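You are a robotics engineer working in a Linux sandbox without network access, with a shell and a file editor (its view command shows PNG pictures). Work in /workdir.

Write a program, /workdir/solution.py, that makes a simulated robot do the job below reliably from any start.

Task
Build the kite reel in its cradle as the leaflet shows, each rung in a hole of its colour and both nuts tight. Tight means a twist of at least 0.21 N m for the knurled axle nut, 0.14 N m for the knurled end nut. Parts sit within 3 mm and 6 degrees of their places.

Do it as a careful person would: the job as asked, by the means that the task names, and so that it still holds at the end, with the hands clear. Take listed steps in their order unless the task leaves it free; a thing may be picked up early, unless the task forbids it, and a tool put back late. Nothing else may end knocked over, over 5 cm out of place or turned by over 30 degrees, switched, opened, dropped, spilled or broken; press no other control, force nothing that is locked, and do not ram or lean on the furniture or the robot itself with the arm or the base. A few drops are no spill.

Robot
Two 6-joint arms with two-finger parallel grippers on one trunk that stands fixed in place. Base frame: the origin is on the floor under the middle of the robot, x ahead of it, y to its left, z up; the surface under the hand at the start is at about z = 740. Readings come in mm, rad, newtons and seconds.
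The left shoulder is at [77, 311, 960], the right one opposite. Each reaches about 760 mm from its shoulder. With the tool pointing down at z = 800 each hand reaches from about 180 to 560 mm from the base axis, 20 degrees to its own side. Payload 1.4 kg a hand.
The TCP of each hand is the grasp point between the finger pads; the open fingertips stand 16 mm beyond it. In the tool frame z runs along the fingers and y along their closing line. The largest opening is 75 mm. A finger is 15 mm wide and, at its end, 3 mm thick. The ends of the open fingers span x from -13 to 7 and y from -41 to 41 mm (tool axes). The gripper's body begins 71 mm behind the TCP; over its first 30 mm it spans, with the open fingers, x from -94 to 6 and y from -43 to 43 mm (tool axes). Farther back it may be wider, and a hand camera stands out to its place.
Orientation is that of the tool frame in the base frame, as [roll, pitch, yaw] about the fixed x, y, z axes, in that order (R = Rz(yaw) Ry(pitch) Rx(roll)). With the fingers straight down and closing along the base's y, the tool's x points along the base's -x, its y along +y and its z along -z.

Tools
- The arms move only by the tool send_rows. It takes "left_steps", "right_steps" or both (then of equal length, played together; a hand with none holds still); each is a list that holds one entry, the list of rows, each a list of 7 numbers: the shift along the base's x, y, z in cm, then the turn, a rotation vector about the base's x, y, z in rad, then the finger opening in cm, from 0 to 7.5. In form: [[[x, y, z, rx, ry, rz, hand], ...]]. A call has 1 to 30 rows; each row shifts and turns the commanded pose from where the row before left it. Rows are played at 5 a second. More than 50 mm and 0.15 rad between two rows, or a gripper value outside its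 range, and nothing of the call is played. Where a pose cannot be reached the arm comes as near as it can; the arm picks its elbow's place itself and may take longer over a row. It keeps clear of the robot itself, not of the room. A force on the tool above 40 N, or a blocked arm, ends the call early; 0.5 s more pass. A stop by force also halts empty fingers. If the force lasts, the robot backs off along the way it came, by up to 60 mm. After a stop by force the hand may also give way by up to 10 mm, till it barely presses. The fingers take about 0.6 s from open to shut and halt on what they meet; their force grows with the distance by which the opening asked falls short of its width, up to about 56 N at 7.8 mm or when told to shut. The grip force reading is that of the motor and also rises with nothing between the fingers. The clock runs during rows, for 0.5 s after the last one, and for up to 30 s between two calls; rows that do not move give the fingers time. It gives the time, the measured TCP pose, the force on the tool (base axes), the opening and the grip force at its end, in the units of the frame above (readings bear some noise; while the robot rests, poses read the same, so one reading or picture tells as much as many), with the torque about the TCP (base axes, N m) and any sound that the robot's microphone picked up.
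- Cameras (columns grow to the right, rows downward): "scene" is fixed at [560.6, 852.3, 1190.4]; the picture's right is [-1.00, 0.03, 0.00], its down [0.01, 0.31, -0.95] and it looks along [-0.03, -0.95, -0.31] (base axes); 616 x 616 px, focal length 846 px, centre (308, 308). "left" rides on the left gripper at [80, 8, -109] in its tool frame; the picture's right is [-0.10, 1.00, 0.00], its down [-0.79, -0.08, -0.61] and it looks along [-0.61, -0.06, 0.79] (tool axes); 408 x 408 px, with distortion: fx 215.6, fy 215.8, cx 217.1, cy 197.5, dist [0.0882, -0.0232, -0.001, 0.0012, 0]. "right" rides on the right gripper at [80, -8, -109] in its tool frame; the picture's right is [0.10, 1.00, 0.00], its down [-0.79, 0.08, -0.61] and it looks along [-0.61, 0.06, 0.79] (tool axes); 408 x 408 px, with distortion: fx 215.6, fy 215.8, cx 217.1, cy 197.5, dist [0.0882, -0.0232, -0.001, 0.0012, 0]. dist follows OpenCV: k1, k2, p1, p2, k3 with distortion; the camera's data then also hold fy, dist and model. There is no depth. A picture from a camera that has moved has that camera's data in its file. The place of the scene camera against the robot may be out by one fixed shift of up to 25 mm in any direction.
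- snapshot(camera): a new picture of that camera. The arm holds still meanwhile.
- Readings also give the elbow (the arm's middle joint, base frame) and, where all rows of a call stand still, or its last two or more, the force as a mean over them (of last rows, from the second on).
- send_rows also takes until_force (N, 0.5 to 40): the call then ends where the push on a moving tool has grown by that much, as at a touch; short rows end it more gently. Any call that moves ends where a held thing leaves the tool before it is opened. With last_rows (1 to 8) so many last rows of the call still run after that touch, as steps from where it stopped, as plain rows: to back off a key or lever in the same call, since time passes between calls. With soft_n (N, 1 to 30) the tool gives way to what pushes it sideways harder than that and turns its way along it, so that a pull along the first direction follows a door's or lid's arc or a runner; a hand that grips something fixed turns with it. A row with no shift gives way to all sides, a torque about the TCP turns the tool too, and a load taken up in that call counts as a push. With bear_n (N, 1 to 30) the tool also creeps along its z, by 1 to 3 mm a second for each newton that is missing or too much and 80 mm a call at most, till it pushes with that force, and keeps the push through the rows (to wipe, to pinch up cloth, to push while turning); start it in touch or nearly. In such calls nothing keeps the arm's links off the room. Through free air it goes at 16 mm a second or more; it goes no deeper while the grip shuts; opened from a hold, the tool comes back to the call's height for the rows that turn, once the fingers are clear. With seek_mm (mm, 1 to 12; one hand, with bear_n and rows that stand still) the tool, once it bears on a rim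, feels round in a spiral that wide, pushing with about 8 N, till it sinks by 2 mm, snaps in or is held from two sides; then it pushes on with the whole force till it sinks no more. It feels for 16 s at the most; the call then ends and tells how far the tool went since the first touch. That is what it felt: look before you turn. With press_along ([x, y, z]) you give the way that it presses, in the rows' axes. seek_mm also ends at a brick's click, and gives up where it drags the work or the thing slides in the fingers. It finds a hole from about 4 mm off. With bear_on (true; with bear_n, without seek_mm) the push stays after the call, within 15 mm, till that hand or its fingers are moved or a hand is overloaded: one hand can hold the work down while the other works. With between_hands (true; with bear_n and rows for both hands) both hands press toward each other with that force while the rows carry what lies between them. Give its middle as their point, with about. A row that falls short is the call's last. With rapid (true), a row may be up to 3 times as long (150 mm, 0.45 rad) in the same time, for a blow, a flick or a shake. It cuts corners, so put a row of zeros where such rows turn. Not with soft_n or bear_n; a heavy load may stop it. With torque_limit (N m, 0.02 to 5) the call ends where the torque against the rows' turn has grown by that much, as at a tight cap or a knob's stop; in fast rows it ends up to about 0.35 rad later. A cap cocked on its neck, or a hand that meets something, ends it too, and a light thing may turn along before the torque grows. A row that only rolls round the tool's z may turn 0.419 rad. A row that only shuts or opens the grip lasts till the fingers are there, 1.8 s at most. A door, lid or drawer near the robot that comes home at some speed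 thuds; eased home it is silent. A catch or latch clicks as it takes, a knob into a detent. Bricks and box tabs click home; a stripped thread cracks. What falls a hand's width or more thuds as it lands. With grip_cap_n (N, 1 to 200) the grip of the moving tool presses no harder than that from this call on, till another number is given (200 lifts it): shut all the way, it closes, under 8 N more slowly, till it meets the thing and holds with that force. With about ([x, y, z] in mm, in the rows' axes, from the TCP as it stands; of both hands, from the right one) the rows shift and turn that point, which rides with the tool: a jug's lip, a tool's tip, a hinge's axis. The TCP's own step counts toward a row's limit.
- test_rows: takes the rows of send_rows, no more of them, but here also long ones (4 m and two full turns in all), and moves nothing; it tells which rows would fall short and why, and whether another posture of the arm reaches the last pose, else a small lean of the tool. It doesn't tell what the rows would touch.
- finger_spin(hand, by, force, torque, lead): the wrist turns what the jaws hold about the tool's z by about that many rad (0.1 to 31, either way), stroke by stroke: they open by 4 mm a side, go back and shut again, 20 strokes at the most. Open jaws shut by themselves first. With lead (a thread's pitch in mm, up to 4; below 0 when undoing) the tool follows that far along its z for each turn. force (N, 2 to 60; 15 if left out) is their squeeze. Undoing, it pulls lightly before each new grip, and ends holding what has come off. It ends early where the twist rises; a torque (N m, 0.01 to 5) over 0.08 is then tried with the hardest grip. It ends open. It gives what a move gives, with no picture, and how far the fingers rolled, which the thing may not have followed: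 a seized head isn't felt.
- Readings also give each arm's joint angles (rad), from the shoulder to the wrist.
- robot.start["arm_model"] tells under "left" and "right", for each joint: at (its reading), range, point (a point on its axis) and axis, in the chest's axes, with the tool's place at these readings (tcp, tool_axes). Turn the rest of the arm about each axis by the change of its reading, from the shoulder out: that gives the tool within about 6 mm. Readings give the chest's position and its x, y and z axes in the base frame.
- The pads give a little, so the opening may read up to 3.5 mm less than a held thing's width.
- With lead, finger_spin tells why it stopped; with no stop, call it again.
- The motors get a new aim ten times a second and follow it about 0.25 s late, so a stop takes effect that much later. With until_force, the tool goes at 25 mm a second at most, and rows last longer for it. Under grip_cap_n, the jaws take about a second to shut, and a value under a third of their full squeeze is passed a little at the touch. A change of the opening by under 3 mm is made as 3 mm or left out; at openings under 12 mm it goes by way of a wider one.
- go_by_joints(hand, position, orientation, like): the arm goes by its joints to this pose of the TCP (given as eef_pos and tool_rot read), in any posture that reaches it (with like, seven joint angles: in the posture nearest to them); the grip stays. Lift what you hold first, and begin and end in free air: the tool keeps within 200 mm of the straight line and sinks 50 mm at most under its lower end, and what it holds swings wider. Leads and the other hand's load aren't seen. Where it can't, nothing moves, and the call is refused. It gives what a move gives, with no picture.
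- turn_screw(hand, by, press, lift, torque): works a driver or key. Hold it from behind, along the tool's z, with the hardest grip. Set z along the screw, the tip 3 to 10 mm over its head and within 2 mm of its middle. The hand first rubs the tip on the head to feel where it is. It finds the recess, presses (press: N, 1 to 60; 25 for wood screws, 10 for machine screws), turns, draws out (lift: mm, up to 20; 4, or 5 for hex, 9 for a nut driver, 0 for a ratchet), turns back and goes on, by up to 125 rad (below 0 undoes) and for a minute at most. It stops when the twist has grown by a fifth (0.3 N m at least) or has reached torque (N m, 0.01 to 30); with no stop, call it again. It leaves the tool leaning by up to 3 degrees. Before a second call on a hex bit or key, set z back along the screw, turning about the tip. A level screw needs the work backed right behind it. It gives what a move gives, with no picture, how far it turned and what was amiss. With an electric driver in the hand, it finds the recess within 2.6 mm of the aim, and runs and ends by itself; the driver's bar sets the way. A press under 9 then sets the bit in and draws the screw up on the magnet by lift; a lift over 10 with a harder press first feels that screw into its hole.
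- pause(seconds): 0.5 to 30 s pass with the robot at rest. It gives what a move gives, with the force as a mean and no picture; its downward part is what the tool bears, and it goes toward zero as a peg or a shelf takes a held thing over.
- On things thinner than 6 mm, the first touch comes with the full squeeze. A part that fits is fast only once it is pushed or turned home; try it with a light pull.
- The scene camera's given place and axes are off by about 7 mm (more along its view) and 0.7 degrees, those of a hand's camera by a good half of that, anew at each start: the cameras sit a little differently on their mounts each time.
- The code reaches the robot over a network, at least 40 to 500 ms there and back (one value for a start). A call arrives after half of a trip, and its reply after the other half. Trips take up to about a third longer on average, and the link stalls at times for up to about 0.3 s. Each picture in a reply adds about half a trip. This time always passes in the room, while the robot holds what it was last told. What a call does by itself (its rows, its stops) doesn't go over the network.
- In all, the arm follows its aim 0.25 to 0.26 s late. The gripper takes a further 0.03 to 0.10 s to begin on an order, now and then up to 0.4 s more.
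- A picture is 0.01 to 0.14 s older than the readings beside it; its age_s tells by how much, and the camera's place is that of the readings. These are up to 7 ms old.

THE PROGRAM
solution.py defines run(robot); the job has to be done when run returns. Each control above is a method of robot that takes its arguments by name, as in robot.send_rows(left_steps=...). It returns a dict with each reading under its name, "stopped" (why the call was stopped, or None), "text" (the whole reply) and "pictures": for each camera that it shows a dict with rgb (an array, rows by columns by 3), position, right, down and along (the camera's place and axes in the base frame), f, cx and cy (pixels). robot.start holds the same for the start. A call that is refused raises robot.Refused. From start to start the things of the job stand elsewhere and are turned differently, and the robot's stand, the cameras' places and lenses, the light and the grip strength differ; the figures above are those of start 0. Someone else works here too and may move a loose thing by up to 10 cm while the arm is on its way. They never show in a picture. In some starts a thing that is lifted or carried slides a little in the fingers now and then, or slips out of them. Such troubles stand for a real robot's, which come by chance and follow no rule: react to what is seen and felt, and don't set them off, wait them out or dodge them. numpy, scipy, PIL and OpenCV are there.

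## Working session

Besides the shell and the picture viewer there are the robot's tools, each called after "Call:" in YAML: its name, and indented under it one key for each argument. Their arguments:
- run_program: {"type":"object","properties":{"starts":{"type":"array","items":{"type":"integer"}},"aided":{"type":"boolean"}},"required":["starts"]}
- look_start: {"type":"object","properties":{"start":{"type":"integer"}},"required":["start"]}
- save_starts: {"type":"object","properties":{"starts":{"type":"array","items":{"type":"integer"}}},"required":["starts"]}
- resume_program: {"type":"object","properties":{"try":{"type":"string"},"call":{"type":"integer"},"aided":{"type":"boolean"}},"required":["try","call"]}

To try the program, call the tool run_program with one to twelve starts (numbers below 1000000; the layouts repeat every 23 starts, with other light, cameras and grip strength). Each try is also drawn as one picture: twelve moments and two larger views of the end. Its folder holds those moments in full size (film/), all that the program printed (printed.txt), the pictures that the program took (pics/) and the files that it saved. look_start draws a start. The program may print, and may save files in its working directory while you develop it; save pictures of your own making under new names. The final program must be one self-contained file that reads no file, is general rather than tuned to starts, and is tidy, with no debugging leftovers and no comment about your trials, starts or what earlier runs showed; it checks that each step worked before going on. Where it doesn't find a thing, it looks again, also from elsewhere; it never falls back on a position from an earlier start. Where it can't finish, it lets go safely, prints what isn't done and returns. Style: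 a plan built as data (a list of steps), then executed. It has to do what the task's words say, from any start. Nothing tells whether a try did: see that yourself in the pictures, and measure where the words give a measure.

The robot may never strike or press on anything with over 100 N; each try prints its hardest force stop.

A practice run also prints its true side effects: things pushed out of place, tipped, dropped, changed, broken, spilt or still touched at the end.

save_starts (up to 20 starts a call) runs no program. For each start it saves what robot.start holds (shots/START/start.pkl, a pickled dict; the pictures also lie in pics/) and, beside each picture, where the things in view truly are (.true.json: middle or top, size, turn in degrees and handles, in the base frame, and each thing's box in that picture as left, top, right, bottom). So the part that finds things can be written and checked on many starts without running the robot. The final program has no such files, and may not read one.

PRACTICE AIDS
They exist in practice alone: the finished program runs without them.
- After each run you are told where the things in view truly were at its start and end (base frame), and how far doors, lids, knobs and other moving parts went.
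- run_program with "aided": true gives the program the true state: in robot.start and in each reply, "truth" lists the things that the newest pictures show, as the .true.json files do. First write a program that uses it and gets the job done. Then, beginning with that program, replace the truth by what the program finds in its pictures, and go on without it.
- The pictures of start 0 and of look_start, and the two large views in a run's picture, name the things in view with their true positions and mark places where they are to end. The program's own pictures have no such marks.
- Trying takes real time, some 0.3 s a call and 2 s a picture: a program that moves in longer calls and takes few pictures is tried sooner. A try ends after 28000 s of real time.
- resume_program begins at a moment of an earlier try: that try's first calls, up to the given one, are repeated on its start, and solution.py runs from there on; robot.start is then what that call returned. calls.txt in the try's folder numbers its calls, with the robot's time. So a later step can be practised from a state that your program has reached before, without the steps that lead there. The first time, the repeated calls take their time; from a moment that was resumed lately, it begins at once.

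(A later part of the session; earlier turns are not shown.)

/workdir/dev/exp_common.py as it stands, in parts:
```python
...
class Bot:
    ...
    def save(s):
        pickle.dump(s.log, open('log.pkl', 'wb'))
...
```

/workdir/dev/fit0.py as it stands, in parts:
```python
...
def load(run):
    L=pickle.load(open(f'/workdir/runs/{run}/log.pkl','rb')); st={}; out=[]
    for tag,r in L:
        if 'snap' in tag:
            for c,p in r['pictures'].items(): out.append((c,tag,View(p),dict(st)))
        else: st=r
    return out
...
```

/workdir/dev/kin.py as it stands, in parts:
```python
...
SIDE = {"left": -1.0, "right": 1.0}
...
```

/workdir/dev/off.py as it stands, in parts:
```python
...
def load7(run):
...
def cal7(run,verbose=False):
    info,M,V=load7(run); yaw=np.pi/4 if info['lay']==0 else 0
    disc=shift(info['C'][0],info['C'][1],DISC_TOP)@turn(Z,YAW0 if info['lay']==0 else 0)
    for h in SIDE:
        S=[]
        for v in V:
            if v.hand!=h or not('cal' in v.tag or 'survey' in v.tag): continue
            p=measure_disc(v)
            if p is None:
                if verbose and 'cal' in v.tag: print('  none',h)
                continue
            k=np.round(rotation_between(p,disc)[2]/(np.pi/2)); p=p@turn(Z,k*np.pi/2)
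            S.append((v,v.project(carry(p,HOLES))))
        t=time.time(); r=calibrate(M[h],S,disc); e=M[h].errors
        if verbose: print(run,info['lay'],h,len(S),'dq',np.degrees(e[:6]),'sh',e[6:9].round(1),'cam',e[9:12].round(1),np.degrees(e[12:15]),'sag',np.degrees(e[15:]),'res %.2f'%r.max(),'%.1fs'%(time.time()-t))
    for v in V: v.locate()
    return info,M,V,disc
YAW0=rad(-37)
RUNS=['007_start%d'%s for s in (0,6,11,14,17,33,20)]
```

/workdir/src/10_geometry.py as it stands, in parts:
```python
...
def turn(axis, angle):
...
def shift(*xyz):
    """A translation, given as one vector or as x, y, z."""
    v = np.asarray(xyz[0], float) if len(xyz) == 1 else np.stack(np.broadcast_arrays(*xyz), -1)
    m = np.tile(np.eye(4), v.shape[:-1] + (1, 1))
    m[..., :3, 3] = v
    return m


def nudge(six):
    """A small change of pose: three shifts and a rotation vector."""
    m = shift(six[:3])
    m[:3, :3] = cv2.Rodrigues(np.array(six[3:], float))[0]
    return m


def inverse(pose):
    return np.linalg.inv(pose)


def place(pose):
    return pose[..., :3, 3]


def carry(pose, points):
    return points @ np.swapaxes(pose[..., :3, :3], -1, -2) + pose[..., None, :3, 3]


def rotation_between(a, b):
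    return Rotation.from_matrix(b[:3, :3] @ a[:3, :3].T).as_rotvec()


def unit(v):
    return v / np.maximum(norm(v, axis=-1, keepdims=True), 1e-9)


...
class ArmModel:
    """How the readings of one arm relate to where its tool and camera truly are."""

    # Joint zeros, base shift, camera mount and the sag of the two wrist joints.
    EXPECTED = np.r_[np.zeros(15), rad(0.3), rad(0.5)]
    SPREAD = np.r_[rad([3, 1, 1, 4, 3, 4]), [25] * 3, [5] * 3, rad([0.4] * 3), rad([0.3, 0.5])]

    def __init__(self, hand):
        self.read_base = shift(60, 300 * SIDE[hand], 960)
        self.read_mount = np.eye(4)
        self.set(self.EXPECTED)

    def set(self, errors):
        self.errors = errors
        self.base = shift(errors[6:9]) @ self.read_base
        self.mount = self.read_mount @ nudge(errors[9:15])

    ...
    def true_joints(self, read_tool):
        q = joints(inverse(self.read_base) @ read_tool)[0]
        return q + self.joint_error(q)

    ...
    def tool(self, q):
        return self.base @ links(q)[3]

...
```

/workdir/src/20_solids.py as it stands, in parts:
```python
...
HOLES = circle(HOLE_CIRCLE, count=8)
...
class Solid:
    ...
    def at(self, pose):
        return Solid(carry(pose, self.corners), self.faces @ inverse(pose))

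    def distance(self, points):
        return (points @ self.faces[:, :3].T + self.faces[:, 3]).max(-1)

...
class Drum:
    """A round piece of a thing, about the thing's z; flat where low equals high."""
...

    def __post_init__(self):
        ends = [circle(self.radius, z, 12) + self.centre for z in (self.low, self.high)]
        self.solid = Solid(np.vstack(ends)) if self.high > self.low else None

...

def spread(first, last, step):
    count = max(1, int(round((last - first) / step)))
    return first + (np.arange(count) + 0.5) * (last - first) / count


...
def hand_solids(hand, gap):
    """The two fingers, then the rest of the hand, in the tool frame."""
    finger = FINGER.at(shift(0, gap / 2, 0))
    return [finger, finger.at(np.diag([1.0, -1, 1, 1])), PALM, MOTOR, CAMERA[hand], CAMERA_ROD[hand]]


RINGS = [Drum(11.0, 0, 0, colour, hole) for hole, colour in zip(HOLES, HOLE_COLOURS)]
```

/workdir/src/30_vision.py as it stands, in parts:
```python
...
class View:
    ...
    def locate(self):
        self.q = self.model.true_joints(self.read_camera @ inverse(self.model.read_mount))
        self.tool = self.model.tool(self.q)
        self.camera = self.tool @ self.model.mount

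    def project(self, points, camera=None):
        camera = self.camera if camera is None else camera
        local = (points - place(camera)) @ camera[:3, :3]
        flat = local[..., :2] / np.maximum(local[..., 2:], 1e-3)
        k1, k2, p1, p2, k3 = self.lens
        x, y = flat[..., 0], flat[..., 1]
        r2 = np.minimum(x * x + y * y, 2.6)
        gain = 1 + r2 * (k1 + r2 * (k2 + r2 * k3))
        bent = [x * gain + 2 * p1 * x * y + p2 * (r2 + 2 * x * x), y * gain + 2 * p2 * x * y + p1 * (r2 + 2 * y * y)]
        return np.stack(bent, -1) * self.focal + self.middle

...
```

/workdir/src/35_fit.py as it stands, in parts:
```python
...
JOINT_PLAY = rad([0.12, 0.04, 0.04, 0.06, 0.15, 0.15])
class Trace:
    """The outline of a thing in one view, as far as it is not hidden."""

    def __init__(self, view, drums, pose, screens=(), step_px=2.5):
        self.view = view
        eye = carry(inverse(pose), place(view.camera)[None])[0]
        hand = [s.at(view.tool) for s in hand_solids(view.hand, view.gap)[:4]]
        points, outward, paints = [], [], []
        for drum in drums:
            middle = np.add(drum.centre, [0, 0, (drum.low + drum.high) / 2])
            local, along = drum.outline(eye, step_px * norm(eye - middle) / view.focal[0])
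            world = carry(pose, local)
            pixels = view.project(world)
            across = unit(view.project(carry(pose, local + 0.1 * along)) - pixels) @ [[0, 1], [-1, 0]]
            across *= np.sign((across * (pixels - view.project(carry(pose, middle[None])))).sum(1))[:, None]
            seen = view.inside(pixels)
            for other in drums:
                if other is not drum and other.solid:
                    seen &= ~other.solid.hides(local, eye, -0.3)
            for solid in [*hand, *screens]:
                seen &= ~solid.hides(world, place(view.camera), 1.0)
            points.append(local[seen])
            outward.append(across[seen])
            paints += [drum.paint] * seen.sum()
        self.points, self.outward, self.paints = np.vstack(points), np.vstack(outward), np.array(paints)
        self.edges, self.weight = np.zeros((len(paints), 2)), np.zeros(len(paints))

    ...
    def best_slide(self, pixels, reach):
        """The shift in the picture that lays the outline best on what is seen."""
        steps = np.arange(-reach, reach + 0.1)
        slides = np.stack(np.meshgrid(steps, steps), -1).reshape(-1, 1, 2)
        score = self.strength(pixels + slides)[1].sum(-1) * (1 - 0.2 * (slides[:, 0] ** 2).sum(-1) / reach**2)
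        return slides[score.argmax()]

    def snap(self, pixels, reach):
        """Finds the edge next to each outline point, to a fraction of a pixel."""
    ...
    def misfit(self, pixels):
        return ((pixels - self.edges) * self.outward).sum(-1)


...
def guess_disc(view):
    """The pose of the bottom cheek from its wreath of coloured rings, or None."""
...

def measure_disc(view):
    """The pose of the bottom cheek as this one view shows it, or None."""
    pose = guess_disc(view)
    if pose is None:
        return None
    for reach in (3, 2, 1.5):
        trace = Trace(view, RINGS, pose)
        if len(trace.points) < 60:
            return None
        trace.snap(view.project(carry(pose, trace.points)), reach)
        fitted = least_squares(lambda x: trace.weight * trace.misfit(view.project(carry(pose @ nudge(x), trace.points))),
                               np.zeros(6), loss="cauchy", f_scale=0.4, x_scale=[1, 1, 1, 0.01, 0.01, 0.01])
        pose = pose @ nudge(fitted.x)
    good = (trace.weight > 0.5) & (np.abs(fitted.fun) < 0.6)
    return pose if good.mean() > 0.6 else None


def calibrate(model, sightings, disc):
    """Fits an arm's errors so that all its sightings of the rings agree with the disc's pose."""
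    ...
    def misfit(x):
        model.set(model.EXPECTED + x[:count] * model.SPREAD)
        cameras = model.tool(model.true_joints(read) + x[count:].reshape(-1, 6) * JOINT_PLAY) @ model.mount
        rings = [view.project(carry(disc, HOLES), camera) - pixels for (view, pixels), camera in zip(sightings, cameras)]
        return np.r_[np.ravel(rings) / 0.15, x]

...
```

```bash
cd /workdir && sed -i 's/YAW0=rad(-37)/YAW0=rad(-45)/' dev/off.py && cat >> dev/off.py <<'E'
from PIL import Image, ImageDraw
def crop(v,centre,half,marks=(),size=300,label='',gamma=0.75):
    c=np.round(centre).astype(int); k=size/(2*half)
    im=Image.fromarray(v.rgb).crop((c[0]-half,c[1]-half,c[0]+half,c[1]+half)).resize((size,size),Image.BICUBIC).point(lambda x:int(255*(x/255)**gamma)); d=ImageDraw.Draw(im)
    for P,col in marks:
        for p in (np.reshape(P,(-1,2))+0.5-c+half)*k: d.rectangle([p[0]-.6,p[1]-.6,p[0]+.6,p[1]+.6],fill=col)
    d.text((2,2),label,fill=(255,255,0)); return im
def sheet(ims,cols,out='/tmp/m.png'):
    w,h=ims[0].size; S=Image.new('RGB',(w*cols,h*((len(ims)+cols-1)//cols)))
    for i,m in enumerate(ims): S.paste(m,(w*(i%cols),h*(i//cols)))
    S.save(out)
E
cat > /tmp/a.py <<'E'
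exec(open('/workdir/dev/off.py').read())
ims=[]
for run,h in (('007_start0','right'),('007_start6','right'),('007_start11','left'),('007_start14','right')):
    info,M,V,disc=cal7(run); S=[]
    for v in V:
        if v.hand!=h or not('cal' in v.tag or 'survey' in v.tag): continue
        p=measure_disc(v)
        if p is None:
            if 'cal' in v.tag:
                g=guess_disc(v); ims.append(crop(v,v.project(place(disc)),100,[(v.project(carry(g,Trace(v,RINGS,g).points)),'blue')] if g is not None else [],label=run+' none'))
            continue
        k=np.round(rotation_between(p,disc)[2]/(np.pi/2)); p=p@turn(Z,k*np.pi/2); S.append((v,v.project(carry(p,HOLES)),p))
    r=calibrate(M[h],[s[:2] for s in S],disc); print(r)
    for i in np.argsort(-r)[:2]:
        v,px,p=S[i]; p=measure_disc(v); ims.append(crop(v,px.mean(0),100,[(v.project(carry(p,Trace(v,RINGS,p).points)),'blue')],label=run+' %.2f'%r[i]))
sheet(ims,5)
E
python3 /tmp/a.py
```

```text
[0.13 0.28 0.23 0.54 0.67 0.55 0.39 0.26 1.24]
[0.22 0.18 0.24 0.28 0.48 0.43 0.29 0.33 0.35 0.72]
[0.12 0.08 0.05 0.09 0.18 0.12 0.18 0.47 0.39]
[0.02 0.05 0.03 0.07 0.12 0.13 0.06 0.38]
```

View /tmp/m.png

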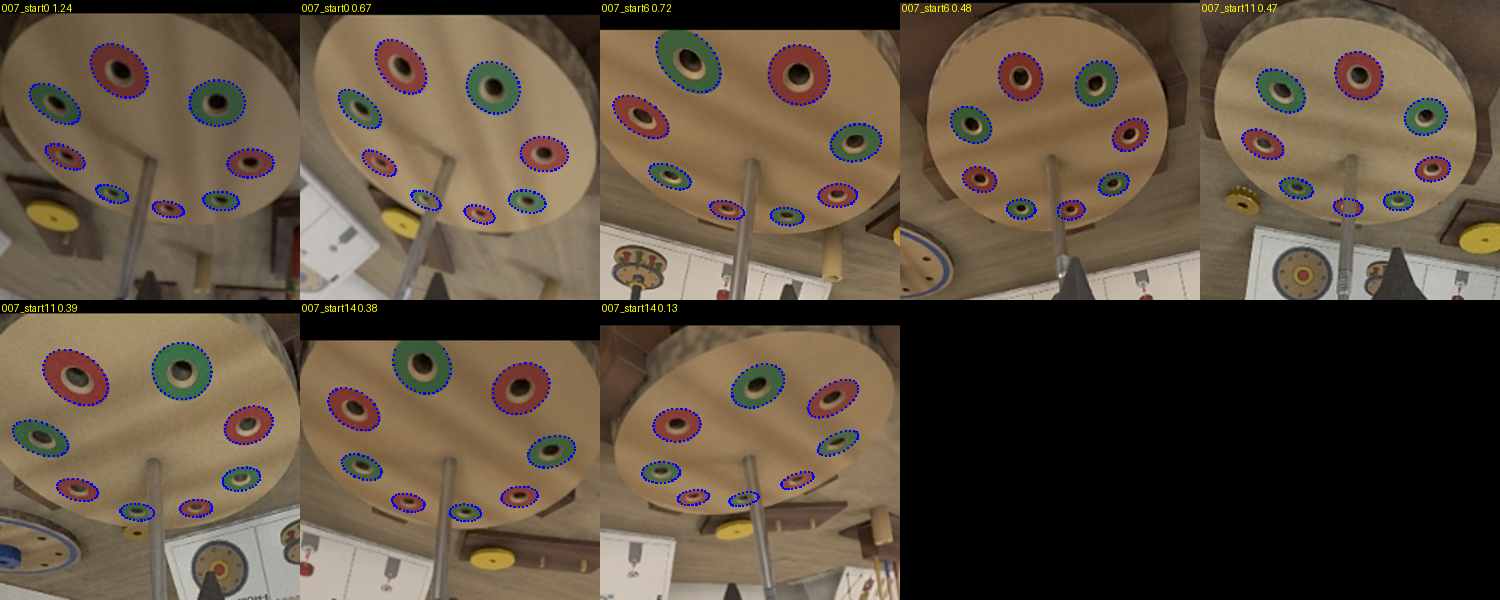

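```bash
cd /workdir && cat > /tmp/a.py <<'E'
exec(open('/workdir/dev/off.py').read())
for run,h in (('007_start0','right'),('007_start6','right'),('007_start11','left'),('007_start14','right')):
    info,M,V,disc=cal7(run); S=[]
    for v in V:
        if v.hand!=h or not('cal' in v.tag or 'survey' in v.tag): continue
        p=measure_disc(v)
        if p is None: continue
        k=np.round(rotation_between(p,disc)[2]/(np.pi/2)); p=p@turn(Z,k*np.pi/2); S.append((v,v.project(carry(p,HOLES)),inverse(v.camera)@p))
    r=calibrate(M[h],[s[:2] for s in S[:-1]],disc); print(run,r, np.degrees(M[h].errors[:6]),M[h].errors[6:12].round(1))
    for v,px,rel in S:
        v.locate(); p=v.camera@rel; m=inverse(v.read)@v.read_camera
        print('   ',(place(p)-place(disc)).round(1),np.degrees(rotation_between(disc,p)),'q',np.degrees(v.q).round(0),'tcp-axle',(place(v.tool)-place(disc)).round(0),(place(m)-place(M[h].read_mount)).round(1))
E
python3 /tmp/a.py
```

```text
007_start0 [0.15 0.29 0.33 0.7  0.43 0.25 0.31 0.36] [ 1.47 -1.19  1.57  4.77  0.91 -2.3 ] [ 33.3  -2.3  -6.3   1.1  -8.4 -10.4]
    [4.  1.4 4.7] [ 0.94 -0.87 -0.31] q [ 1. 24. 48. 87.  1. -2.] tcp-axle [ -62. -214.  232.] [ 0.2 -0.1  0. ]
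    [-0.8 -2.   2.4] [ 1.75 -0.44 -0.33] q [33. 24. 49. 86.  1. -2.] tcp-axle [-118.  -27.  230.] [ 0.2  0.  -0.3]
    [ 0.  -0.9  0.4] [ 2.06  0.77 -0.24] q [28. 29. 63. 54.  2. -1.] tcp-axle [-23. -13. 140.] [0.3 0.  0.2]
    [-0.4 -5.1 -1.7] [ 3.12  2.24 -0.14] q [28. 26. 73. 43.  8. 37.] tcp-axle [-18.  -0. 120.] [-0.8 -0.4  0.4]
    [-1.4  2.4 -0.5] [-1.45 -1.24  0.72] q [41. 24. 90. 18. 29. 11.] tcp-axle [-29.  20.  88.] [-0.1  1.1 -0.6]
    [-1.   1.3 -0.3] [-1.08 -0.8   0.29] q [ 28.  17. 109.  -3.   2.  -1.] tcp-axle [-31. -17.  63.] [-0.   0.  -0.3]
    [-1.9  3.2  0.1] [-1.01  0.05  0.11] q [ 14.  20. 100.   7. -28. -12.] tcp-axle [ -8. -47.  80.] [0.5 0.3 0. ]
    [ 0.8 -1.6  1. ] [-0.85  0.79  0.14] q [ 27.  20.  88.  33. -12. -41.] tcp-axle [-43. -17.  99.] [-0.5  0.4  0.1]
    [ 1.7 -2.6  1.3] [3.78 4.33 1.66] q [29. 19. 97. 10.  1. -2.] tcp-axle [-17.  -4.  87.] [-0.2  0.2 -0.1]
007_start6 [0.22 0.16 0.27 0.3  0.56 0.33 0.21 0.24 0.34] [ 0.8  -1.73  2.08  4.36 -0.31  1.16] [26.9 -4.  -6.7 -7.7 -7.8  1. ]
    [ 2.1 -2.3  1.3] [ 0.64 -1.4  -0.67] q [ 1. 24. 49. 87. -0.  1.] tcp-axle [-130. -147.  234.] [-0.2  0.4 -0.5]
    [3.4 2.7 2. ] [ 0.85 -1.07 -0.51] q [ 6. 34. 38. 68. -0.  1.] tcp-axle [-13. -99. 226.] [0.4 0.1 0.1]
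    [ 0.1 -5.9 -1.1] [ 1.77 -0.71 -0.75] q [32. 24. 49. 87. -0.  1.] tcp-axle [-185.   38.  232.] [ 0.5 -0.2 -0.3]
    [ 0.1 -1.2 -0.6] [ 1.42 -0.71 -0.51] q [18. 37. 50. 58.  0.  2.] tcp-axle [-33.  -4. 143.] [-0.5 -0.3 -0.5]
    [-1.3 -6.4 -2.5] [ 3.05  1.73 -1.09] q [18. 34. 62. 48.  7. 40.] tcp-axle [-28.   4. 121.] [-0.7  0.4  0.2]
    [-2.2  8.7  0.1] [-1.51 -0.39  1.7 ] q [28. 30. 81. 20. 35. 16.] tcp-axle [-18.  -0. 103.] [-0.1  0.1  0.5]
    [-1.5 -0.1 -0. ] [-1.1  -0.36  0.54] q [ 19.  22. 101.  -0.   1.   2.] tcp-axle [-42.  -8.  63.] [ 0.4 -0.4  0.1]
    [-1.8  3.9 -0.4] [-0.95  0.07  0.65] q [  5.  25.  92.  10. -28.  -7.] tcp-axle [-26. -39.  84.] [-0.4 -0.  -0.5]
    [ 1.2 -0.6  1. ] [-0.94  0.5   0.33] q [ 17.  26.  78.  36. -14. -37.] tcp-axle [-55.  -6.  99.] [ 0.7  0.4 -0.6]
    [-0.1 -6.6 -2. ] [ 4.06  1.77 -0.1 ] q [19. 25. 89. 13. -2.  1.] tcp-axle [-27.   8.  88.] [-0.1 -0.3 -0.2]
007_start11 [0.1  0.07 0.05 0.08 0.13 0.08 0.13 0.47] [-0.15  2.42 -2.4   7.   -2.55  0.27] [13.9 -2.4  4.2 -0.4 -3.3  5.4]
    [-3.3  4.5 -0.3] [ 0.56  0.05 -0.03] q [-0. 28. 44. 89. -3.  0.] tcp-axle [-186.  255.  239.] [-0.6 -0.3 -0.6]
    [-0.9  2.7 -0.2] [ 0.41 -0.09 -0.12] q [-6. 38. 33. 71. -3.  0.] tcp-axle [-69. 206. 225.] [0.3 0.6 0.1]
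    [-0.8 -2.   0.9] [-0.06  0.13  0.06] q [-32.  40.  31.  68.  -2.   0.] tcp-axle [-117.   -9.  226.] [-0.3 -0.2 -0.3]
    [-0.7 -1.9  2.4] [-0.26 -0.32 -0.1 ] q [-32.  28.  44.  90.  -3.   0.] tcp-axle [-237.   64.  239.] [-0.1  0.8 -0.3]
    [-2.  -2.4 -2.9] [-0.25  0.37  0.11] q [-15.  51.  48.  35.  21.   9.] tcp-axle [-16.  49.  83.] [-0.1 -0.4  0.2]
    [-0.5 -1.3 -1.1] [ 0.02 -0.06  0.03] q [-25.  42.  70.  13.  -3.  -0.] tcp-axle [-42.  21.  61.] [ 0.6 -0.1  0.3]
    [-1.6 -1.6  0.9] [ 0.37 -0.33 -0.25] q [-36.  48.  56.  25. -30.  -8.] tcp-axle [-49. -20.  79.] [-1.1 -0.1 -0.5]
    [1.8 3.1 3.3] [-1.41  1.38  0.28] q [-26.  54.  33.  56. -16. -39.] tcp-axle [-42.  26. 101.] [-0.2 -0.3 -0. ]
    [-3.5 -7.7  1.7] [ 2.38 -0.7  -0.8 ] q [-25.  47.  55.  26.  -6.  -2.] tcp-axle [-19.  24.  86.] [ 0.2 -0.   0.3]
007_start14 [0.02 0.04 0.03 0.04 0.01 0.03 0.04] [-0.09  0.37 -0.23  1.19  0.59 -0.31] [ 5.2  0.9  0.4 -2.3 -1.3 -7.2]
    [-0.7 -1.4 -1.4] [-0.2   0.22  0.09] q [-0. 26. 47. 84.  1. -0.] tcp-axle [-180. -301.  237.] [ 0.3  0.6 -0.3]
    [-0.7 -0.2 -0.8] [0.07 0.09 0.21] q [ 6. 36. 35. 66.  1. -0.] tcp-axle [ -63. -252.  233.] [0.3 0.4 0.3]
    [ 0.8 -0.9 -0.5] [ 0.03  0.05 -0.11] q [31. 39. 31. 64.  1. -0.] tcp-axle [-114.  -33.  235.] [-0.2 -0.  -0.1]
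    [-1.1  2.   0.1] [0.11 0.1  0.07] q [38. 58. 34. 37. 25.  9.] tcp-axle [-44.  25.  95.] [-0.3  0.2  0. ]
    [-0.2  1.   0.5] [0.16 0.01 0.03] q [29. 44. 65. 10.  1.  1.] tcp-axle [-41. -17.  74.] [0.2 0.  0.2]
    [-0.2  0.6  0.2] [ 0.09 -0.05  0.03] q [ 18.  50.  52.  21. -25.  -7.] tcp-axle [-13. -50.  92.] [-0.5 -0.3 -0.2]
    [ 0.7 -1.2  0.1] [ 0.11  0.04 -0.02] q [ 28.  59.  24.  55. -13. -39.] tcp-axle [-47. -18. 108.] [-0.7 -0.7  0.1]
    [ 0.6 -0.9  0.9] [-0.19  0.99 -0.23] q [29. 51. 46. 26.  1.  0.] tcp-axle [-22.  -7.  97.] [ 0.2 -0.8  0.6]
```

```bash
cd /workdir && python3 - <<'E'
s=open('dev/off.py').read()
s=s.replace("        t=time.time(); r=calibrate(M[h],S,disc); e=M[h].errors","""        calibrate(M[h],S,disc)
        for v,_ in S: v.locate()
        S=[(v,p) for v,p in S if norm((place(v.tool)-place(disc))[:2])>33 or place(v.tool)[2]>1000]
        t=time.time(); r=calibrate(M[h],S,disc); e=M[h].errors""")
s+='''
def cached(run):
    import os
    f='/tmp/cal_%s.pkl'%run
    if not os.path.exists(f):
        info,M,V,disc=cal7(run); pickle.dump(({h:M[h].errors for h in M},disc),open(f,'wb'))
    E,disc=pickle.load(open(f,'rb')); info,M,V=load7(run)
    for h in M: M[h].set(E[h])
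    for v in V: v.locate()
    return info,M,V,disc
'''
open('dev/off.py','w').write(s)
E
cat > /tmp/a.py <<'E'
exec(open('/workdir/dev/off.py').read())
ims=[]
for r in RUNS:
    info,M,V,disc=cal7(r,True)
    for v in V:
        if 'fingers' in v.tag and 30<v.gap<40:
            P=np.vstack([np.linspace(s.corners[i],s.corners[j],12) for s in hand_solids(v.hand,v.gap)[:2] for i,j in ((0,2),(1,3),(0,1),(0,10),(1,7),(7,9),(9,11))])
            ims.append(crop(v,v.project(place(v.tool)),50,[(v.project(carry(v.tool,P)),'red')],size=250,label=r[4:]+v.hand))
sheet(ims,7)
E
python3 /tmp/a.py
```

```text
007_start0 0 left 7 dq [-0.87  0.49 -0.24  0.5   0.27 -1.19] sh [10.4  8.5 -0. ] cam [-2.5 -2.5 11.3] [-0.77  0.01  0.04] sag [0.5  0.76] res 0.07 0.2s
  none right
  none right
007_start0 0 right 5 dq [ 0.72 -4.94  2.84  6.28 -0.57 -2.74] sh [ 36.9  -0.7 -36.3] cam [-1.2  7.2 -8.7] [-0.87 -0.37 -0.3 ] sag [-0.06  0.09] res 0.29 0.1s
007_start6 6 left 3 dq [-0.79  0.27 -0.16 -4.18 -2.81  0.58] sh [-9.3 -3.7  2.7] cam [-0.5 -1.9 -4.5] [-0.14  0.05  0.05] sag [0.35 0.49] res 0.05 0.1s
  none right
007_start6 6 right 6 dq [-0.13 -0.62 -0.47  8.22 -2.12 -0.16] sh [ 32.1  -3.6 -25.8] cam [ 1.3  4.7 -5.9] [-2.57 -0.96 -0.77] sag [-0.36 -1.24] res 0.17 0.2s
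  none left
  none left
007_start11 11 left 6 dq [-0.74  1.63 -1.26  6.79 -3.   -0.15] sh [18.3 -2.1 -2.8] cam [1.1 0.5 0.9] [-1.59 -1.1  -0.87] sag [-0.11 -0.57] res 0.36 0.2s
007_start11 11 right 4 dq [ 0.44  0.22 -0.39 -1.46  2.84 -3.  ] sh [-7.1  8.3 -1.5] cam [-1.5  0.7 -0.4] [-0.14 -0.03 -0.03] sag [0.46 0.61] res 0.03 0.1s
007_start14 14 left 6 dq [ 0.73  0.98 -0.88  2.78  1.71 -2.86] sh [11.4  2.3  2.9] cam [-2.6 -3.1 -1.9] [-0.56 -0.33 -0.25] sag [0.57 0.49] res 0.10 0.1s
007_start14 14 right 7 dq [-0.1   0.38 -0.25  1.2   0.58 -0.32] sh [5.2 1.  0.4] cam [-2.3 -1.4 -7.3] [-0.61  0.14  0.15] sag [0.74 0.49] res 0.05 0.2s
007_start17 17 left 3 dq [ 0.86  1.01 -0.87 -0.59 -0.38  3.46] sh [-5.7 -4.   9. ] cam [-4.1 -2.1 -6.7] [-0.15 -0.01  0.1 ] sag [0.66 0.49] res 0.03 0.1s
007_start17 17 right 8 dq [ 0.07  0.64 -0.45 -3.66  0.48 -4.54] sh [-16.9   0.6   7.4] cam [ 1.   1.3 -0.4] [-0.3   0.09 -0.  ] sag [0.46 0.69] res 0.05 0.2s
007_start33 10 left 6 dq [-0.25  0.57 -0.56  0.69 -1.24 -5.54] sh [1.6 2.  3.1] cam [ 2.7 -3.   6.3] [-0.02  0.13 -0.01] sag [0.5  0.62] res 0.05 0.2s
007_start33 10 right 7 dq [-0.27  0.88 -0.81 -1.85 -0.19 -0.48] sh [-11.4  -0.    5. ] cam [-1.8 -1.1  9.2] [ 0.2  -0.04 -0.01] sag [0.64 0.46] res 0.11 0.2s
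007_start20 20 left 7 dq [-0.21  0.68 -0.61 -1.23 -1.29  1.78] sh [-5.9 -3.3  6.2] cam [ 0.1 -6.9 -1.5] [-0.65  0.07  0.07] sag [0.46 0.51] res 0.06 0.2s
007_start20 20 right 8 dq [-0.18  0.37 -0.75 -1.69 -1.25  2.16] sh [-7.6 -5.4  0.4] cam [ 1.9 -2.8 -4. ] [-0.15  0.37  0.28] sag [0.6  0.51] res 0.05 0.2s
```

View /tmp/m.png

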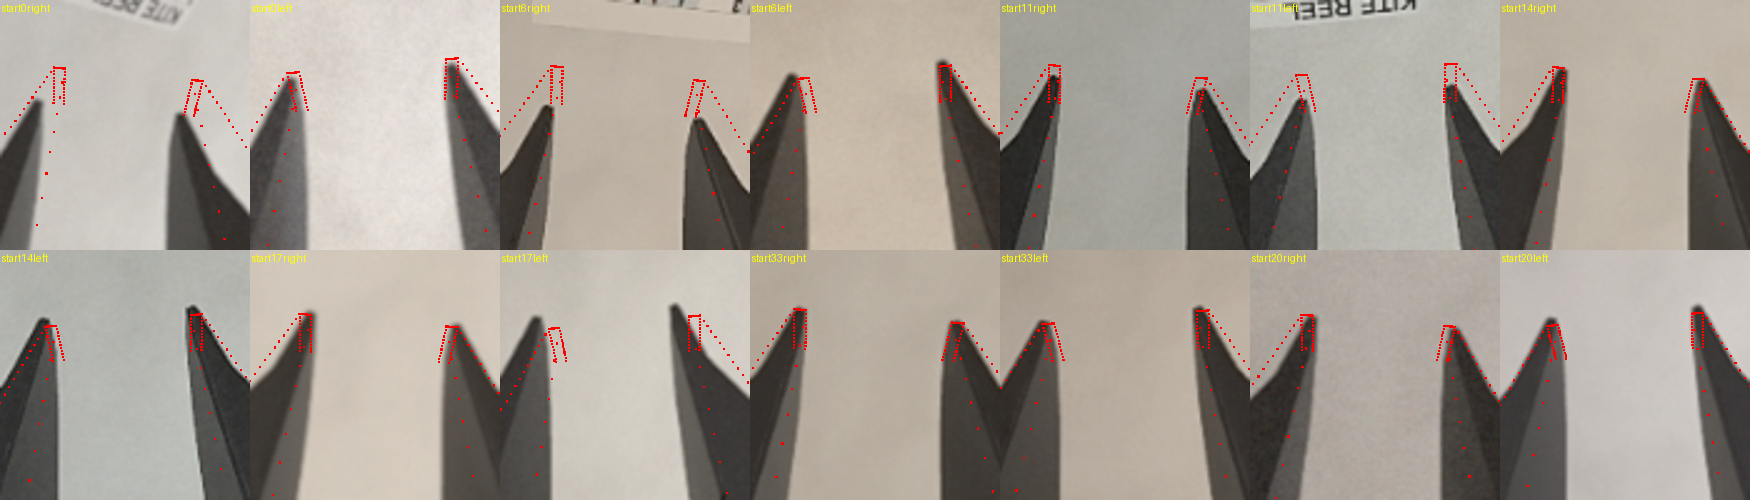

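```bash
cd /workdir && python3 - <<'E'
s=open('src/20_solids.py').read()
s=s.replace('''    def __post_init__(self):
        ends =''','''    def __post_init__(self):
        self.middle = np.add(self.centre, [0, 0, (self.low + self.high) / 2])
        ends =''')
s=s.replace('''def spread(first''','''class Wire:
    """An outline given as a chain of points round a middle."""
    solid = None

    def __init__(self, chain, middle, paint):
        self.chain, self.middle, self.paint = np.asarray(chain, float), np.asarray(middle, float), paint

    def outline(self, eye, step):
        pieces = [(a + np.outer(spread(0, 1, 0.5 * step / norm(b - a)), b - a), unit(b - a))
                  for a, b in zip(self.chain, self.chain[1:])]
        return np.vstack([p for p, _ in pieces]), np.vstack([0 * p + along for p, along in pieces])


def spread(first''')
open('src/20_solids.py','w').write(s)
s=open('src/35_fit.py').read()
s=s.replace("screens=(), step_px=2.5):","screens=None, step_px=2.5):")
s=s.replace("""        hand = [s.at(view.tool) for s in hand_solids(view.hand, view.gap)[:4]]
""","""        screens = view.own_hand() if screens is None else screens
""").replace("            middle = np.add(drum.centre, [0, 0, (drum.low + drum.high) / 2])\n","").replace("eye - middle","eye - drum.middle").replace("carry(pose, middle[None])","carry(pose, drum.middle[None])").replace("in [*hand, *screens]:","in screens:")
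open('src/35_fit.py','w').write(s)
s=open('src/30_vision.py').read()
s=s.replace('''    def project(self''','''    def own_hand(self):
        return [solid.at(self.tool) for solid in hand_solids(self.hand, self.gap)[:3]]

    def project(self''')
s+="""    if name=='dark':
        ref=np.percentile(g[:200],70)
        return np.clip((ref-g-0.3)/0.5,0,1)
"""
open('src/30_vision.py','w').write(s)
E
cat > dev/fitfinger.py <<'E'
exec(open('/workdir/dev/off.py').read())
def chain(p): return np.array([(-26,0,p[0]),(-12,0,p[1]),(p[2],0,p[3]),(7.3,p[4],14.8),(7.3,p[5],14.8),(7.3,p[6],8),(7.3,p[7],-4),(7.3,p[8],-18)])
p=np.array([-10,8,0,14,0.6,2.0,4.5,7.5,11.])
CAM=[]
for r in RUNS:
    info,M,V,disc=cached(r)
    for h in SIDE: CAM.append((r,h,M[h],[v for v in V if v.hand==h and 'fingers' in v.tag and v.gap>20],M[h].errors[9:15].copy()))
def fpose(v,s): return v.tool@np.diag([1.,s,1,1])@shift(0,v.gap/2,0)
off=np.zeros((len(CAM),6))
def cam(i,v,o): return v.tool@CAM[i][2].read_mount@nudge(o[i]*[1,1,1,.01,.01,.01])
for it,reach in enumerate((4,3,2,1.5,1.5)):
    T=[]
    for i,(r,h,m,vs,e) in enumerate(CAM):
        for v in vs:
            v.camera=cam(i,v,off)
            for s in (1,-1):
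                c=chain(p); t=Trace(v,[Wire(c,(3,1.5,-5),'dark')],fpose(v,s),screens=[]); px=v.project(carry(fpose(v,s),t.points))
                if it==0: px=px+t.best_slide(px,22)
                t.snap(px,reach)
                # barycentric coordinates on the chain
                W=np.zeros((len(px),len(c)))
                for k,q in enumerate(t.points):
                    d=[norm(q-a)+norm(q-b)-norm(a-b) for a,b in zip(c,c[1:])]; j=int(np.argmin(d)); u=norm(q-c[j])/norm(c[j+1]-c[j]); W[k,j]=1-u; W[k,j+1]=u
                T.append((i,v,s,t,W))
    def f(x):
        o=x[9:].reshape(-1,6); c=chain(x[:9])
        return np.concatenate([t.weight*t.misfit(v.project(carry(fpose(v,s),W@c),cam(i,v,o))) for i,v,s,t,W in T]+[(o/[10,10,10,1.,1.,1.]).ravel()*0.3,0.05*(x[:9]-p)])
    s=least_squares(f,np.r_[p,off.ravel()],loss='soft_l1',f_scale=0.3,max_nfev=8); p=s.x[:9]; off=s.x[9:].reshape(-1,6); print(it,p,1.48*np.median(abs(s.fun)))
for (r,h,m,vs,e),o in zip(CAM,off): print(r,h,'finger',o[:3].round(1),np.degrees(o[3:]*.01),'kin',e[:3].round(1),np.degrees(e[3:]))
print(off.mean(0),off.std(0))
ims=[]
for i,v,s,t,W in T[::5]: ims.append(crop(v,v.project(carry(fpose(v,s),chain(p)[3:4]),cam(i,v,off))[0]+[0,15],25,[(v.project(carry(fpose(v,s),W@chain(p)),cam(i,v,off)),'red')],size=250))
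sheet(ims,6)
E
python3 dev/fitfinger.py
```

```text
0 [-12.91   5.96  -0.88  15.06   0.39   1.91   3.47   5.39   9.83] 0.4566524422210165
1 [-13.96   6.18  -1.72  15.58   0.21   2.59   3.94   5.89   9.3 ] 0.25395496713217525
2 [-14.37   6.27  -2.5   15.5    0.16   2.57   3.94   5.89   9.37] 0.19466623979357123
3 [-14.49   6.18  -2.73  15.41   0.16   2.57   3.95   5.88   9.43] 0.1918829054665922
4 [-14.52   6.16  -2.79  15.39   0.15   2.57   3.95   5.89   9.45] 0.19154302588847436
007_start0 left finger [-1.6 -3.5 12.8] [-0.55 -0.21  0.23] kin [-2.5 -2.5 11.3] [-0.77  0.01  0.04]
007_start0 right finger [ 2.6  0.1 -2.8] [ 0.22  0.13 -0.29] kin [-1.2  7.2 -8.7] [-0.87 -0.37 -0.3 ]
007_start6 left finger [ 1.2 -2.1  2.7] [-0.31  0.15  0.26] kin [-0.5 -1.9 -4.5] [-0.14  0.05  0.05]
007_start6 right finger [-1.2 -0.8  3.1] [-0.34  0.39  0.05] kin [ 1.3  4.7 -5.9] [-2.57 -0.96 -0.77]
007_start11 left finger [-1.3 -1.8  1.5] [-0.18 -0.32  0.42] kin [1.1 0.5 0.9] [-1.59 -1.1  -0.87]
007_start11 right finger [-1.8 -1.7  0.1] [ 0.03  0.03 -0.21] kin [-1.5  0.7 -0.4] [-0.14 -0.03 -0.03]
007_start14 left finger [-1.5 -0.8 -0. ] [-0.43 -0.15 -0.16] kin [-2.6 -3.1 -1.9] [-0.56 -0.33 -0.25]
007_start14 right finger [-2.8 -1.6 -7.9] [-0.62 -0.14  0.24] kin [-2.3 -1.4 -7.3] [-0.61  0.14  0.15]
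007_start17 left finger [ 0.5  1.  -9.1] [-0.25  0.24  0.05] kin [-4.1 -2.1 -6.7] [-0.15 -0.01  0.1 ]
007_start17 right finger [-1.1  2.5 -0.7] [-0.02  0.42 -0.02] kin [ 1.   1.3 -0.4] [-0.3   0.09 -0.  ]
007_start33 left finger [ 3.6 -2.1  6.8] [0.04 0.21 0.22] kin [ 2.7 -3.   6.3] [-0.02  0.13 -0.01]
007_start33 right finger [-1.9 -0.3  7.8] [0.27 0.04 0.02] kin [-1.8 -1.1  9.2] [ 0.2  -0.04 -0.01]
007_start20 left finger [-0.  -4.6 -0.7] [-0.47  0.21  0.03] kin [ 0.1 -6.9 -1.5] [-0.65  0.07  0.07]
007_start20 right finger [ 0.1 -3.2 -3.6] [-0.08  0.51  0.08] kin [ 1.9 -2.8 -4. ] [-0.15  0.37  0.28]
[-0.37 -1.35  0.7  -0.33  0.19  0.12] [1.76 1.79 5.67 0.47 0.42 0.33]
```

View /tmp/m.png

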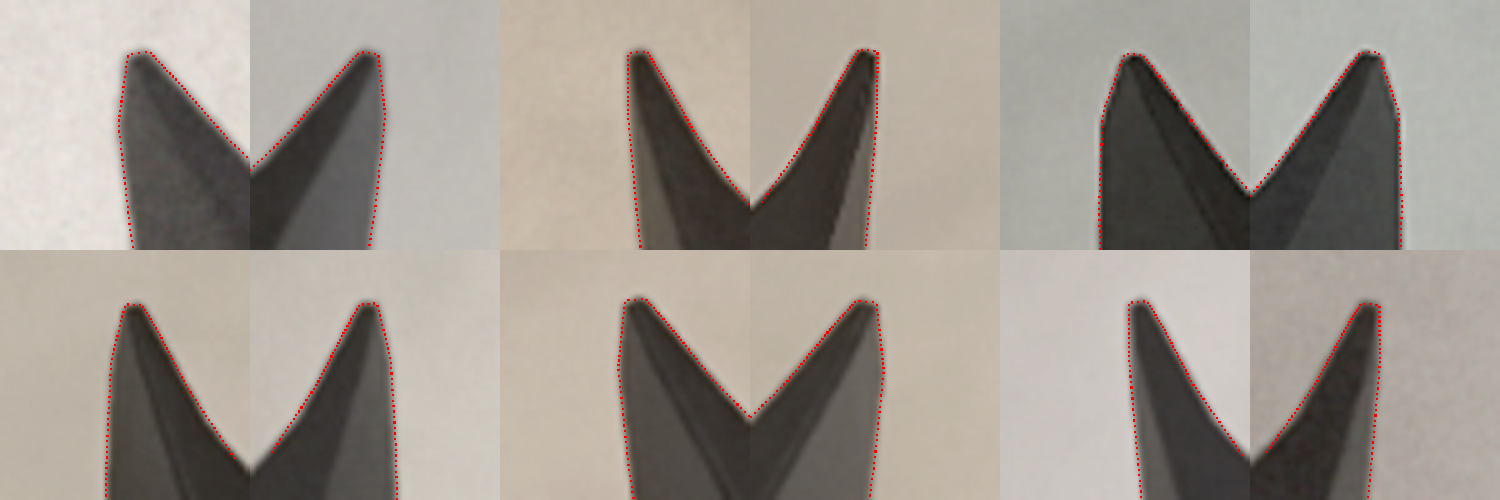

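```bash
cd /workdir && python3 - <<'E'
s=open('src/20_solids.py').read()
s=s.replace('''RINGS = [''','''FINGER_EDGE = np.array([(-26, 0, -14.5), (-12, 0, 6.2), (-2.8, 0, 15.4), (7.3, 0.15, 14.8), (7.3, 2.57, 14.8),
                        (7.3, 3.95, 8), (7.3, 5.9, -4), (7.3, 9.45, -18)])


def finger_edges(gap):
    """The ends of both fingers as their own camera sees them, in the tool frame."""
    return [Wire((FINGER_EDGE + [0, gap / 2, 0]) * [1, s, 1], (3, s * (gap / 2 + 1.5), -5), "dark") for s in (1, -1)]


RINGS = [''')
open('src/20_solids.py','w').write(s)
s=open('src/10_geometry.py').read()
s=s.replace("EXPECTED = np.r_[np.zeros(15), rad(0.3), rad(0.5)]","EXPECTED = np.r_[np.zeros(15), rad(0.5), rad(0.55)]")
s=s.replace("[25] * 3, [5] * 3, rad([0.4] * 3), rad([0.3, 0.5])]","[25, 25, 15], [3, 3, 7], rad([0.4] * 3), rad([0.2, 0.3])]")
open('src/10_geometry.py','w').write(s)
s=open('src/35_fit.py').read()
s=s[:s.index('def measure_disc')]+'''def lay_on(view, drums, pose, screens=None, slide=0):
    """The pose at which an outline lies on the edges of one view, or None if it finds too few."""
    for reach in (3, 2, 1.5):
        trace = Trace(view, drums, pose, screens)
        if len(trace.points) < 50:
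            return None
        pixels = view.project(carry(pose, trace.points))
        trace.snap(pixels + (trace.best_slide(pixels, slide) if slide else 0), reach)
        scale, slide = np.array([10, 10, 10, 0.1, 0.1, 0.1]), 0

        def misfit(x):
            return np.r_[trace.weight * trace.misfit(view.project(carry(pose @ nudge(x * scale), trace.points))), 0.2 * x]

        fitted = least_squares(misfit, least_squares(misfit, np.zeros(6)).x, loss="cauchy", f_scale=0.4)
        pose = pose @ nudge(fitted.x * scale)
    return pose if np.mean((trace.weight > 0.5) & (np.abs(fitted.fun[:-6]) < 0.6)) > 0.6 else None


def sight_disc(view):
    """The pose of the bottom cheek as this one view shows it, or None."""
    pose = guess_disc(view)
    return None if pose is None else lay_on(view, RINGS, pose)


def sight_fingers(view):
    """The two fingertips in the tool frame, and their pixels; None if they don't stand out."""
    edges = finger_edges(view.gap)
    pose = lay_on(view, edges, view.tool, screens=[], slide=22)
    tips = np.array([edge.chain[3] for edge in edges])
    return None if pose is None else (tips, view.project(carry(pose, tips)))


def calibrate(model, disc, rings, tips):
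    """Fits an arm's errors to (view, pixels) of the rings and (view, points, pixels) of its fingertips.

    Returns how far the rings of each view remain off, in pixels."""
    read = np.array([view.read_camera for view, _ in rings]) @ inverse(model.read_mount)
    count = len(model.SPREAD)

    def misfit(x):
        model.set(model.EXPECTED + x[:count] * model.SPREAD)
        cameras = model.tool(model.true_joints(read) + x[count:].reshape(-1, 6) * JOINT_PLAY) @ model.mount
        off = [view.project(carry(disc, HOLES), camera) - pixels for (view, pixels), camera in zip(rings, cameras)]
        off += [view.project(points, model.mount) - pixels for view, points, pixels in tips]
        return np.r_[np.concatenate(off).ravel() / 0.2, x]

    start = np.r_[(model.errors - model.EXPECTED) / model.SPREAD, np.zeros(6 * len(rings))]
    fitted = least_squares(misfit, start, method="lm")
    return misfit(fitted.x)[:16 * len(rings)].reshape(-1, 16).std(1) * 0.2
'''
open('src/35_fit.py','w').write(s)
s=open('dev/off.py').read()
a=s.index("        S=[]\n"); b=s.index("        if verbose: print(run")
s=s[:a]+'''        S=[]; F=[]
        for v in V:
            if v.hand==h and 'fingers' in v.tag and v.gap>20:
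                f=sight_fingers(v)
                if f is None: print('no fingers',run,h)
                else: F.append((v,*f))
            if v.hand!=h or not('cal' in v.tag or 'survey' in v.tag): continue
            p=sight_disc(v)
            if p is None: continue
            k=np.round(rotation_between(p,disc)[2]/(np.pi/2)); p=p@turn(Z,k*np.pi/2)
            S.append((v,v.project(carry(p,HOLES))))
        t=time.time(); calibrate(M[h],disc,[s for s in S if 'survey' in s[0].tag] or S,F)
        for v,_ in S: v.locate()
        axle=shift(place(disc))[:3,3]+np.outer(np.arange(0,182,4),[0,0,1])
        clear=lambda v: min(s.at(v.tool).distance(axle).min() for s in hand_solids(h,0))
        S=[s for s in S if clear(s[0])>11]
        r=calibrate(M[h],disc,S,F); e=M[h].errors
'''+s[b:]
open('dev/off.py','w').write(s)
E
rm -f /tmp/cal_*; cat > /tmp/a.py <<'E'
exec(open('/workdir/dev/off.py').read())
ims=[]
for r in RUNS:
    info,M,V,disc=cal7(r,True); pickle.dump(({h:M[h].errors for h in M},disc),open('/tmp/cal_%s.pkl'%r,'wb'))
    if r in RUNS[:5]:
      for nm in ('rung','top cheek','hub','steel','axle nut','guard','sleeve','nylon','end nut'):
        v=[v for v in V if 'near' in v.tag and nm in v.tag]; t=[t for t in info['start']['truth'] if nm in t['name']]
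        if not v or not t: ims.append(Image.new('RGB',(200,200))); continue
        v=v[0]; t=t[0]; P=shift(t['centre']); d=Drum(t['size'][0]/2,-t['size'][2]/2,t['size'][2]/2,'red'); tr=Trace(v,[d],P,step_px=4)
        ims.append(crop(v,v.project(place(P)),90 if 'cheek' in nm else 40,[(v.project(carry(P,tr.points)),'cyan')],size=200,label=r[9:]+' '+nm))
sheet(ims,9)
E
python3 /tmp/a.py
```

```text
no fingers 007_start0 left
007_start0 0 left 7 dq [-0.82  0.41 -0.03  0.31  0.18 -1.58] sh [12.5  7.1  0.8] cam [-2.8 -3.5  8.9] [-0.64 -0.33  0.32] sag [0.46 0.54] res 0.12 0.3s
007_start0 0 right 5 dq [ 0.53 -2.77  1.74  4.58  0.3  -2.52] sh [ 27.5  -4.8 -18.2] cam [ 1.4 -2.4 -3.5] [-0.72  0.56 -0.02] sag [0.41 0.14] res 0.43 0.3s
007_start6 6 left 3 dq [-0.53  0.87 -0.67 -4.28 -2.35  0.67] sh [-17.7  -1.    6. ] cam [ 1.  -2.2  2.7] [-0.36  0.2   0.26] sag [0.62 0.55] res 0.06 0.2s
007_start6 6 right 5 dq [-0.57  0.42 -0.55  6.44 -2.07 -0.61] sh [24.2 -4.6 -7.5] cam [ 1.4 -5.7  2.2] [-2.35 -0.62 -0.25] sag [ 0.56 -0.13] res 0.28 0.3s
007_start11 11 left 6 dq [-0.57  1.53 -1.13  6.45 -2.2  -0.9 ] sh [20.3 -0.8  2.4] cam [ 0.9 -5.   1.4] [-1.45 -1.13  0.3 ] sag [0.27 0.06] res 0.51 0.4s
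007_start11 11 right 4 dq [ 0.46  0.25 -0.19 -1.83  2.62 -2.79] sh [-7.1  7.4  2.2] cam [-1.5 -1.8  0. ] [-0.02 -0.08 -0.31] sag [0.54 0.59] res 0.04 0.2s
007_start14 14 left 6 dq [ 0.8   1.03 -1.02  2.93  2.12 -2.73] sh [9.2 2.4 1.2] cam [-1.8 -1.3 -0.1] [-0.64 -0.03 -0.12] sag [0.63 0.54] res 0.12 0.3s
007_start14 14 right 8 dq [-0.    0.55 -0.34  1.32  0.34 -0.41] sh [5.6 0.5 1.6] cam [-2.6 -1.7 -7.7] [-0.63 -0.19  0.1 ] sag [0.57 0.54] res 0.10 0.4s
007_start17 17 left 3 dq [ 0.69  0.87 -0.9  -0.33 -0.34  3.45] sh [-5.7 -7.6  3.7] cam [ 0.7  1.1 -9. ] [-0.22  0.16  0.05] sag [0.66 0.55] res 0.04 0.2s
007_start17 17 right 7 dq [ 0.13  0.41 -0.25 -3.54  0.31 -4.4 ] sh [-15.7   0.8   6.4] cam [ 0.2  1.5 -0.7] [-0.36 -0.03 -0.19] sag [0.51 0.65] res 0.08 0.4s
007_start33 10 left 6 dq [-0.24  0.52 -0.6   0.74 -1.82 -6.4 ] sh [ 2.9 -0.4  1.1] cam [ 5.5 -2.   3.9] [-0.01 -0.85  0.31] sag [0.54 0.59] res 0.07 0.2s
007_start33 10 right 8 dq [-0.22  0.69 -0.69 -1.8   0.2   0.11] sh [-7.8  1.5  2.5] cam [-2.5 -0.   5.2] [ 0.29  0.58 -0.14] sag [0.43 0.4 ] res 0.14 0.3s
007_start20 20 left 7 dq [-0.2   0.59 -0.62 -1.1  -1.22  1.84] sh [-6.3 -3.   3.8] cam [ 0.2 -5.3 -0.8] [-0.69  0.14  0.06] sag [0.53 0.53] res 0.08 0.3s
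007_start20 20 right 8 dq [-0.16  0.59 -0.86 -1.74 -1.48  2.41] sh [-8.4 -5.7  2.4] cam [ 0.6 -3.6 -3.6] [-0.18  0.34 -0.03] sag [0.59 0.55] res 0.07 0.5s
```

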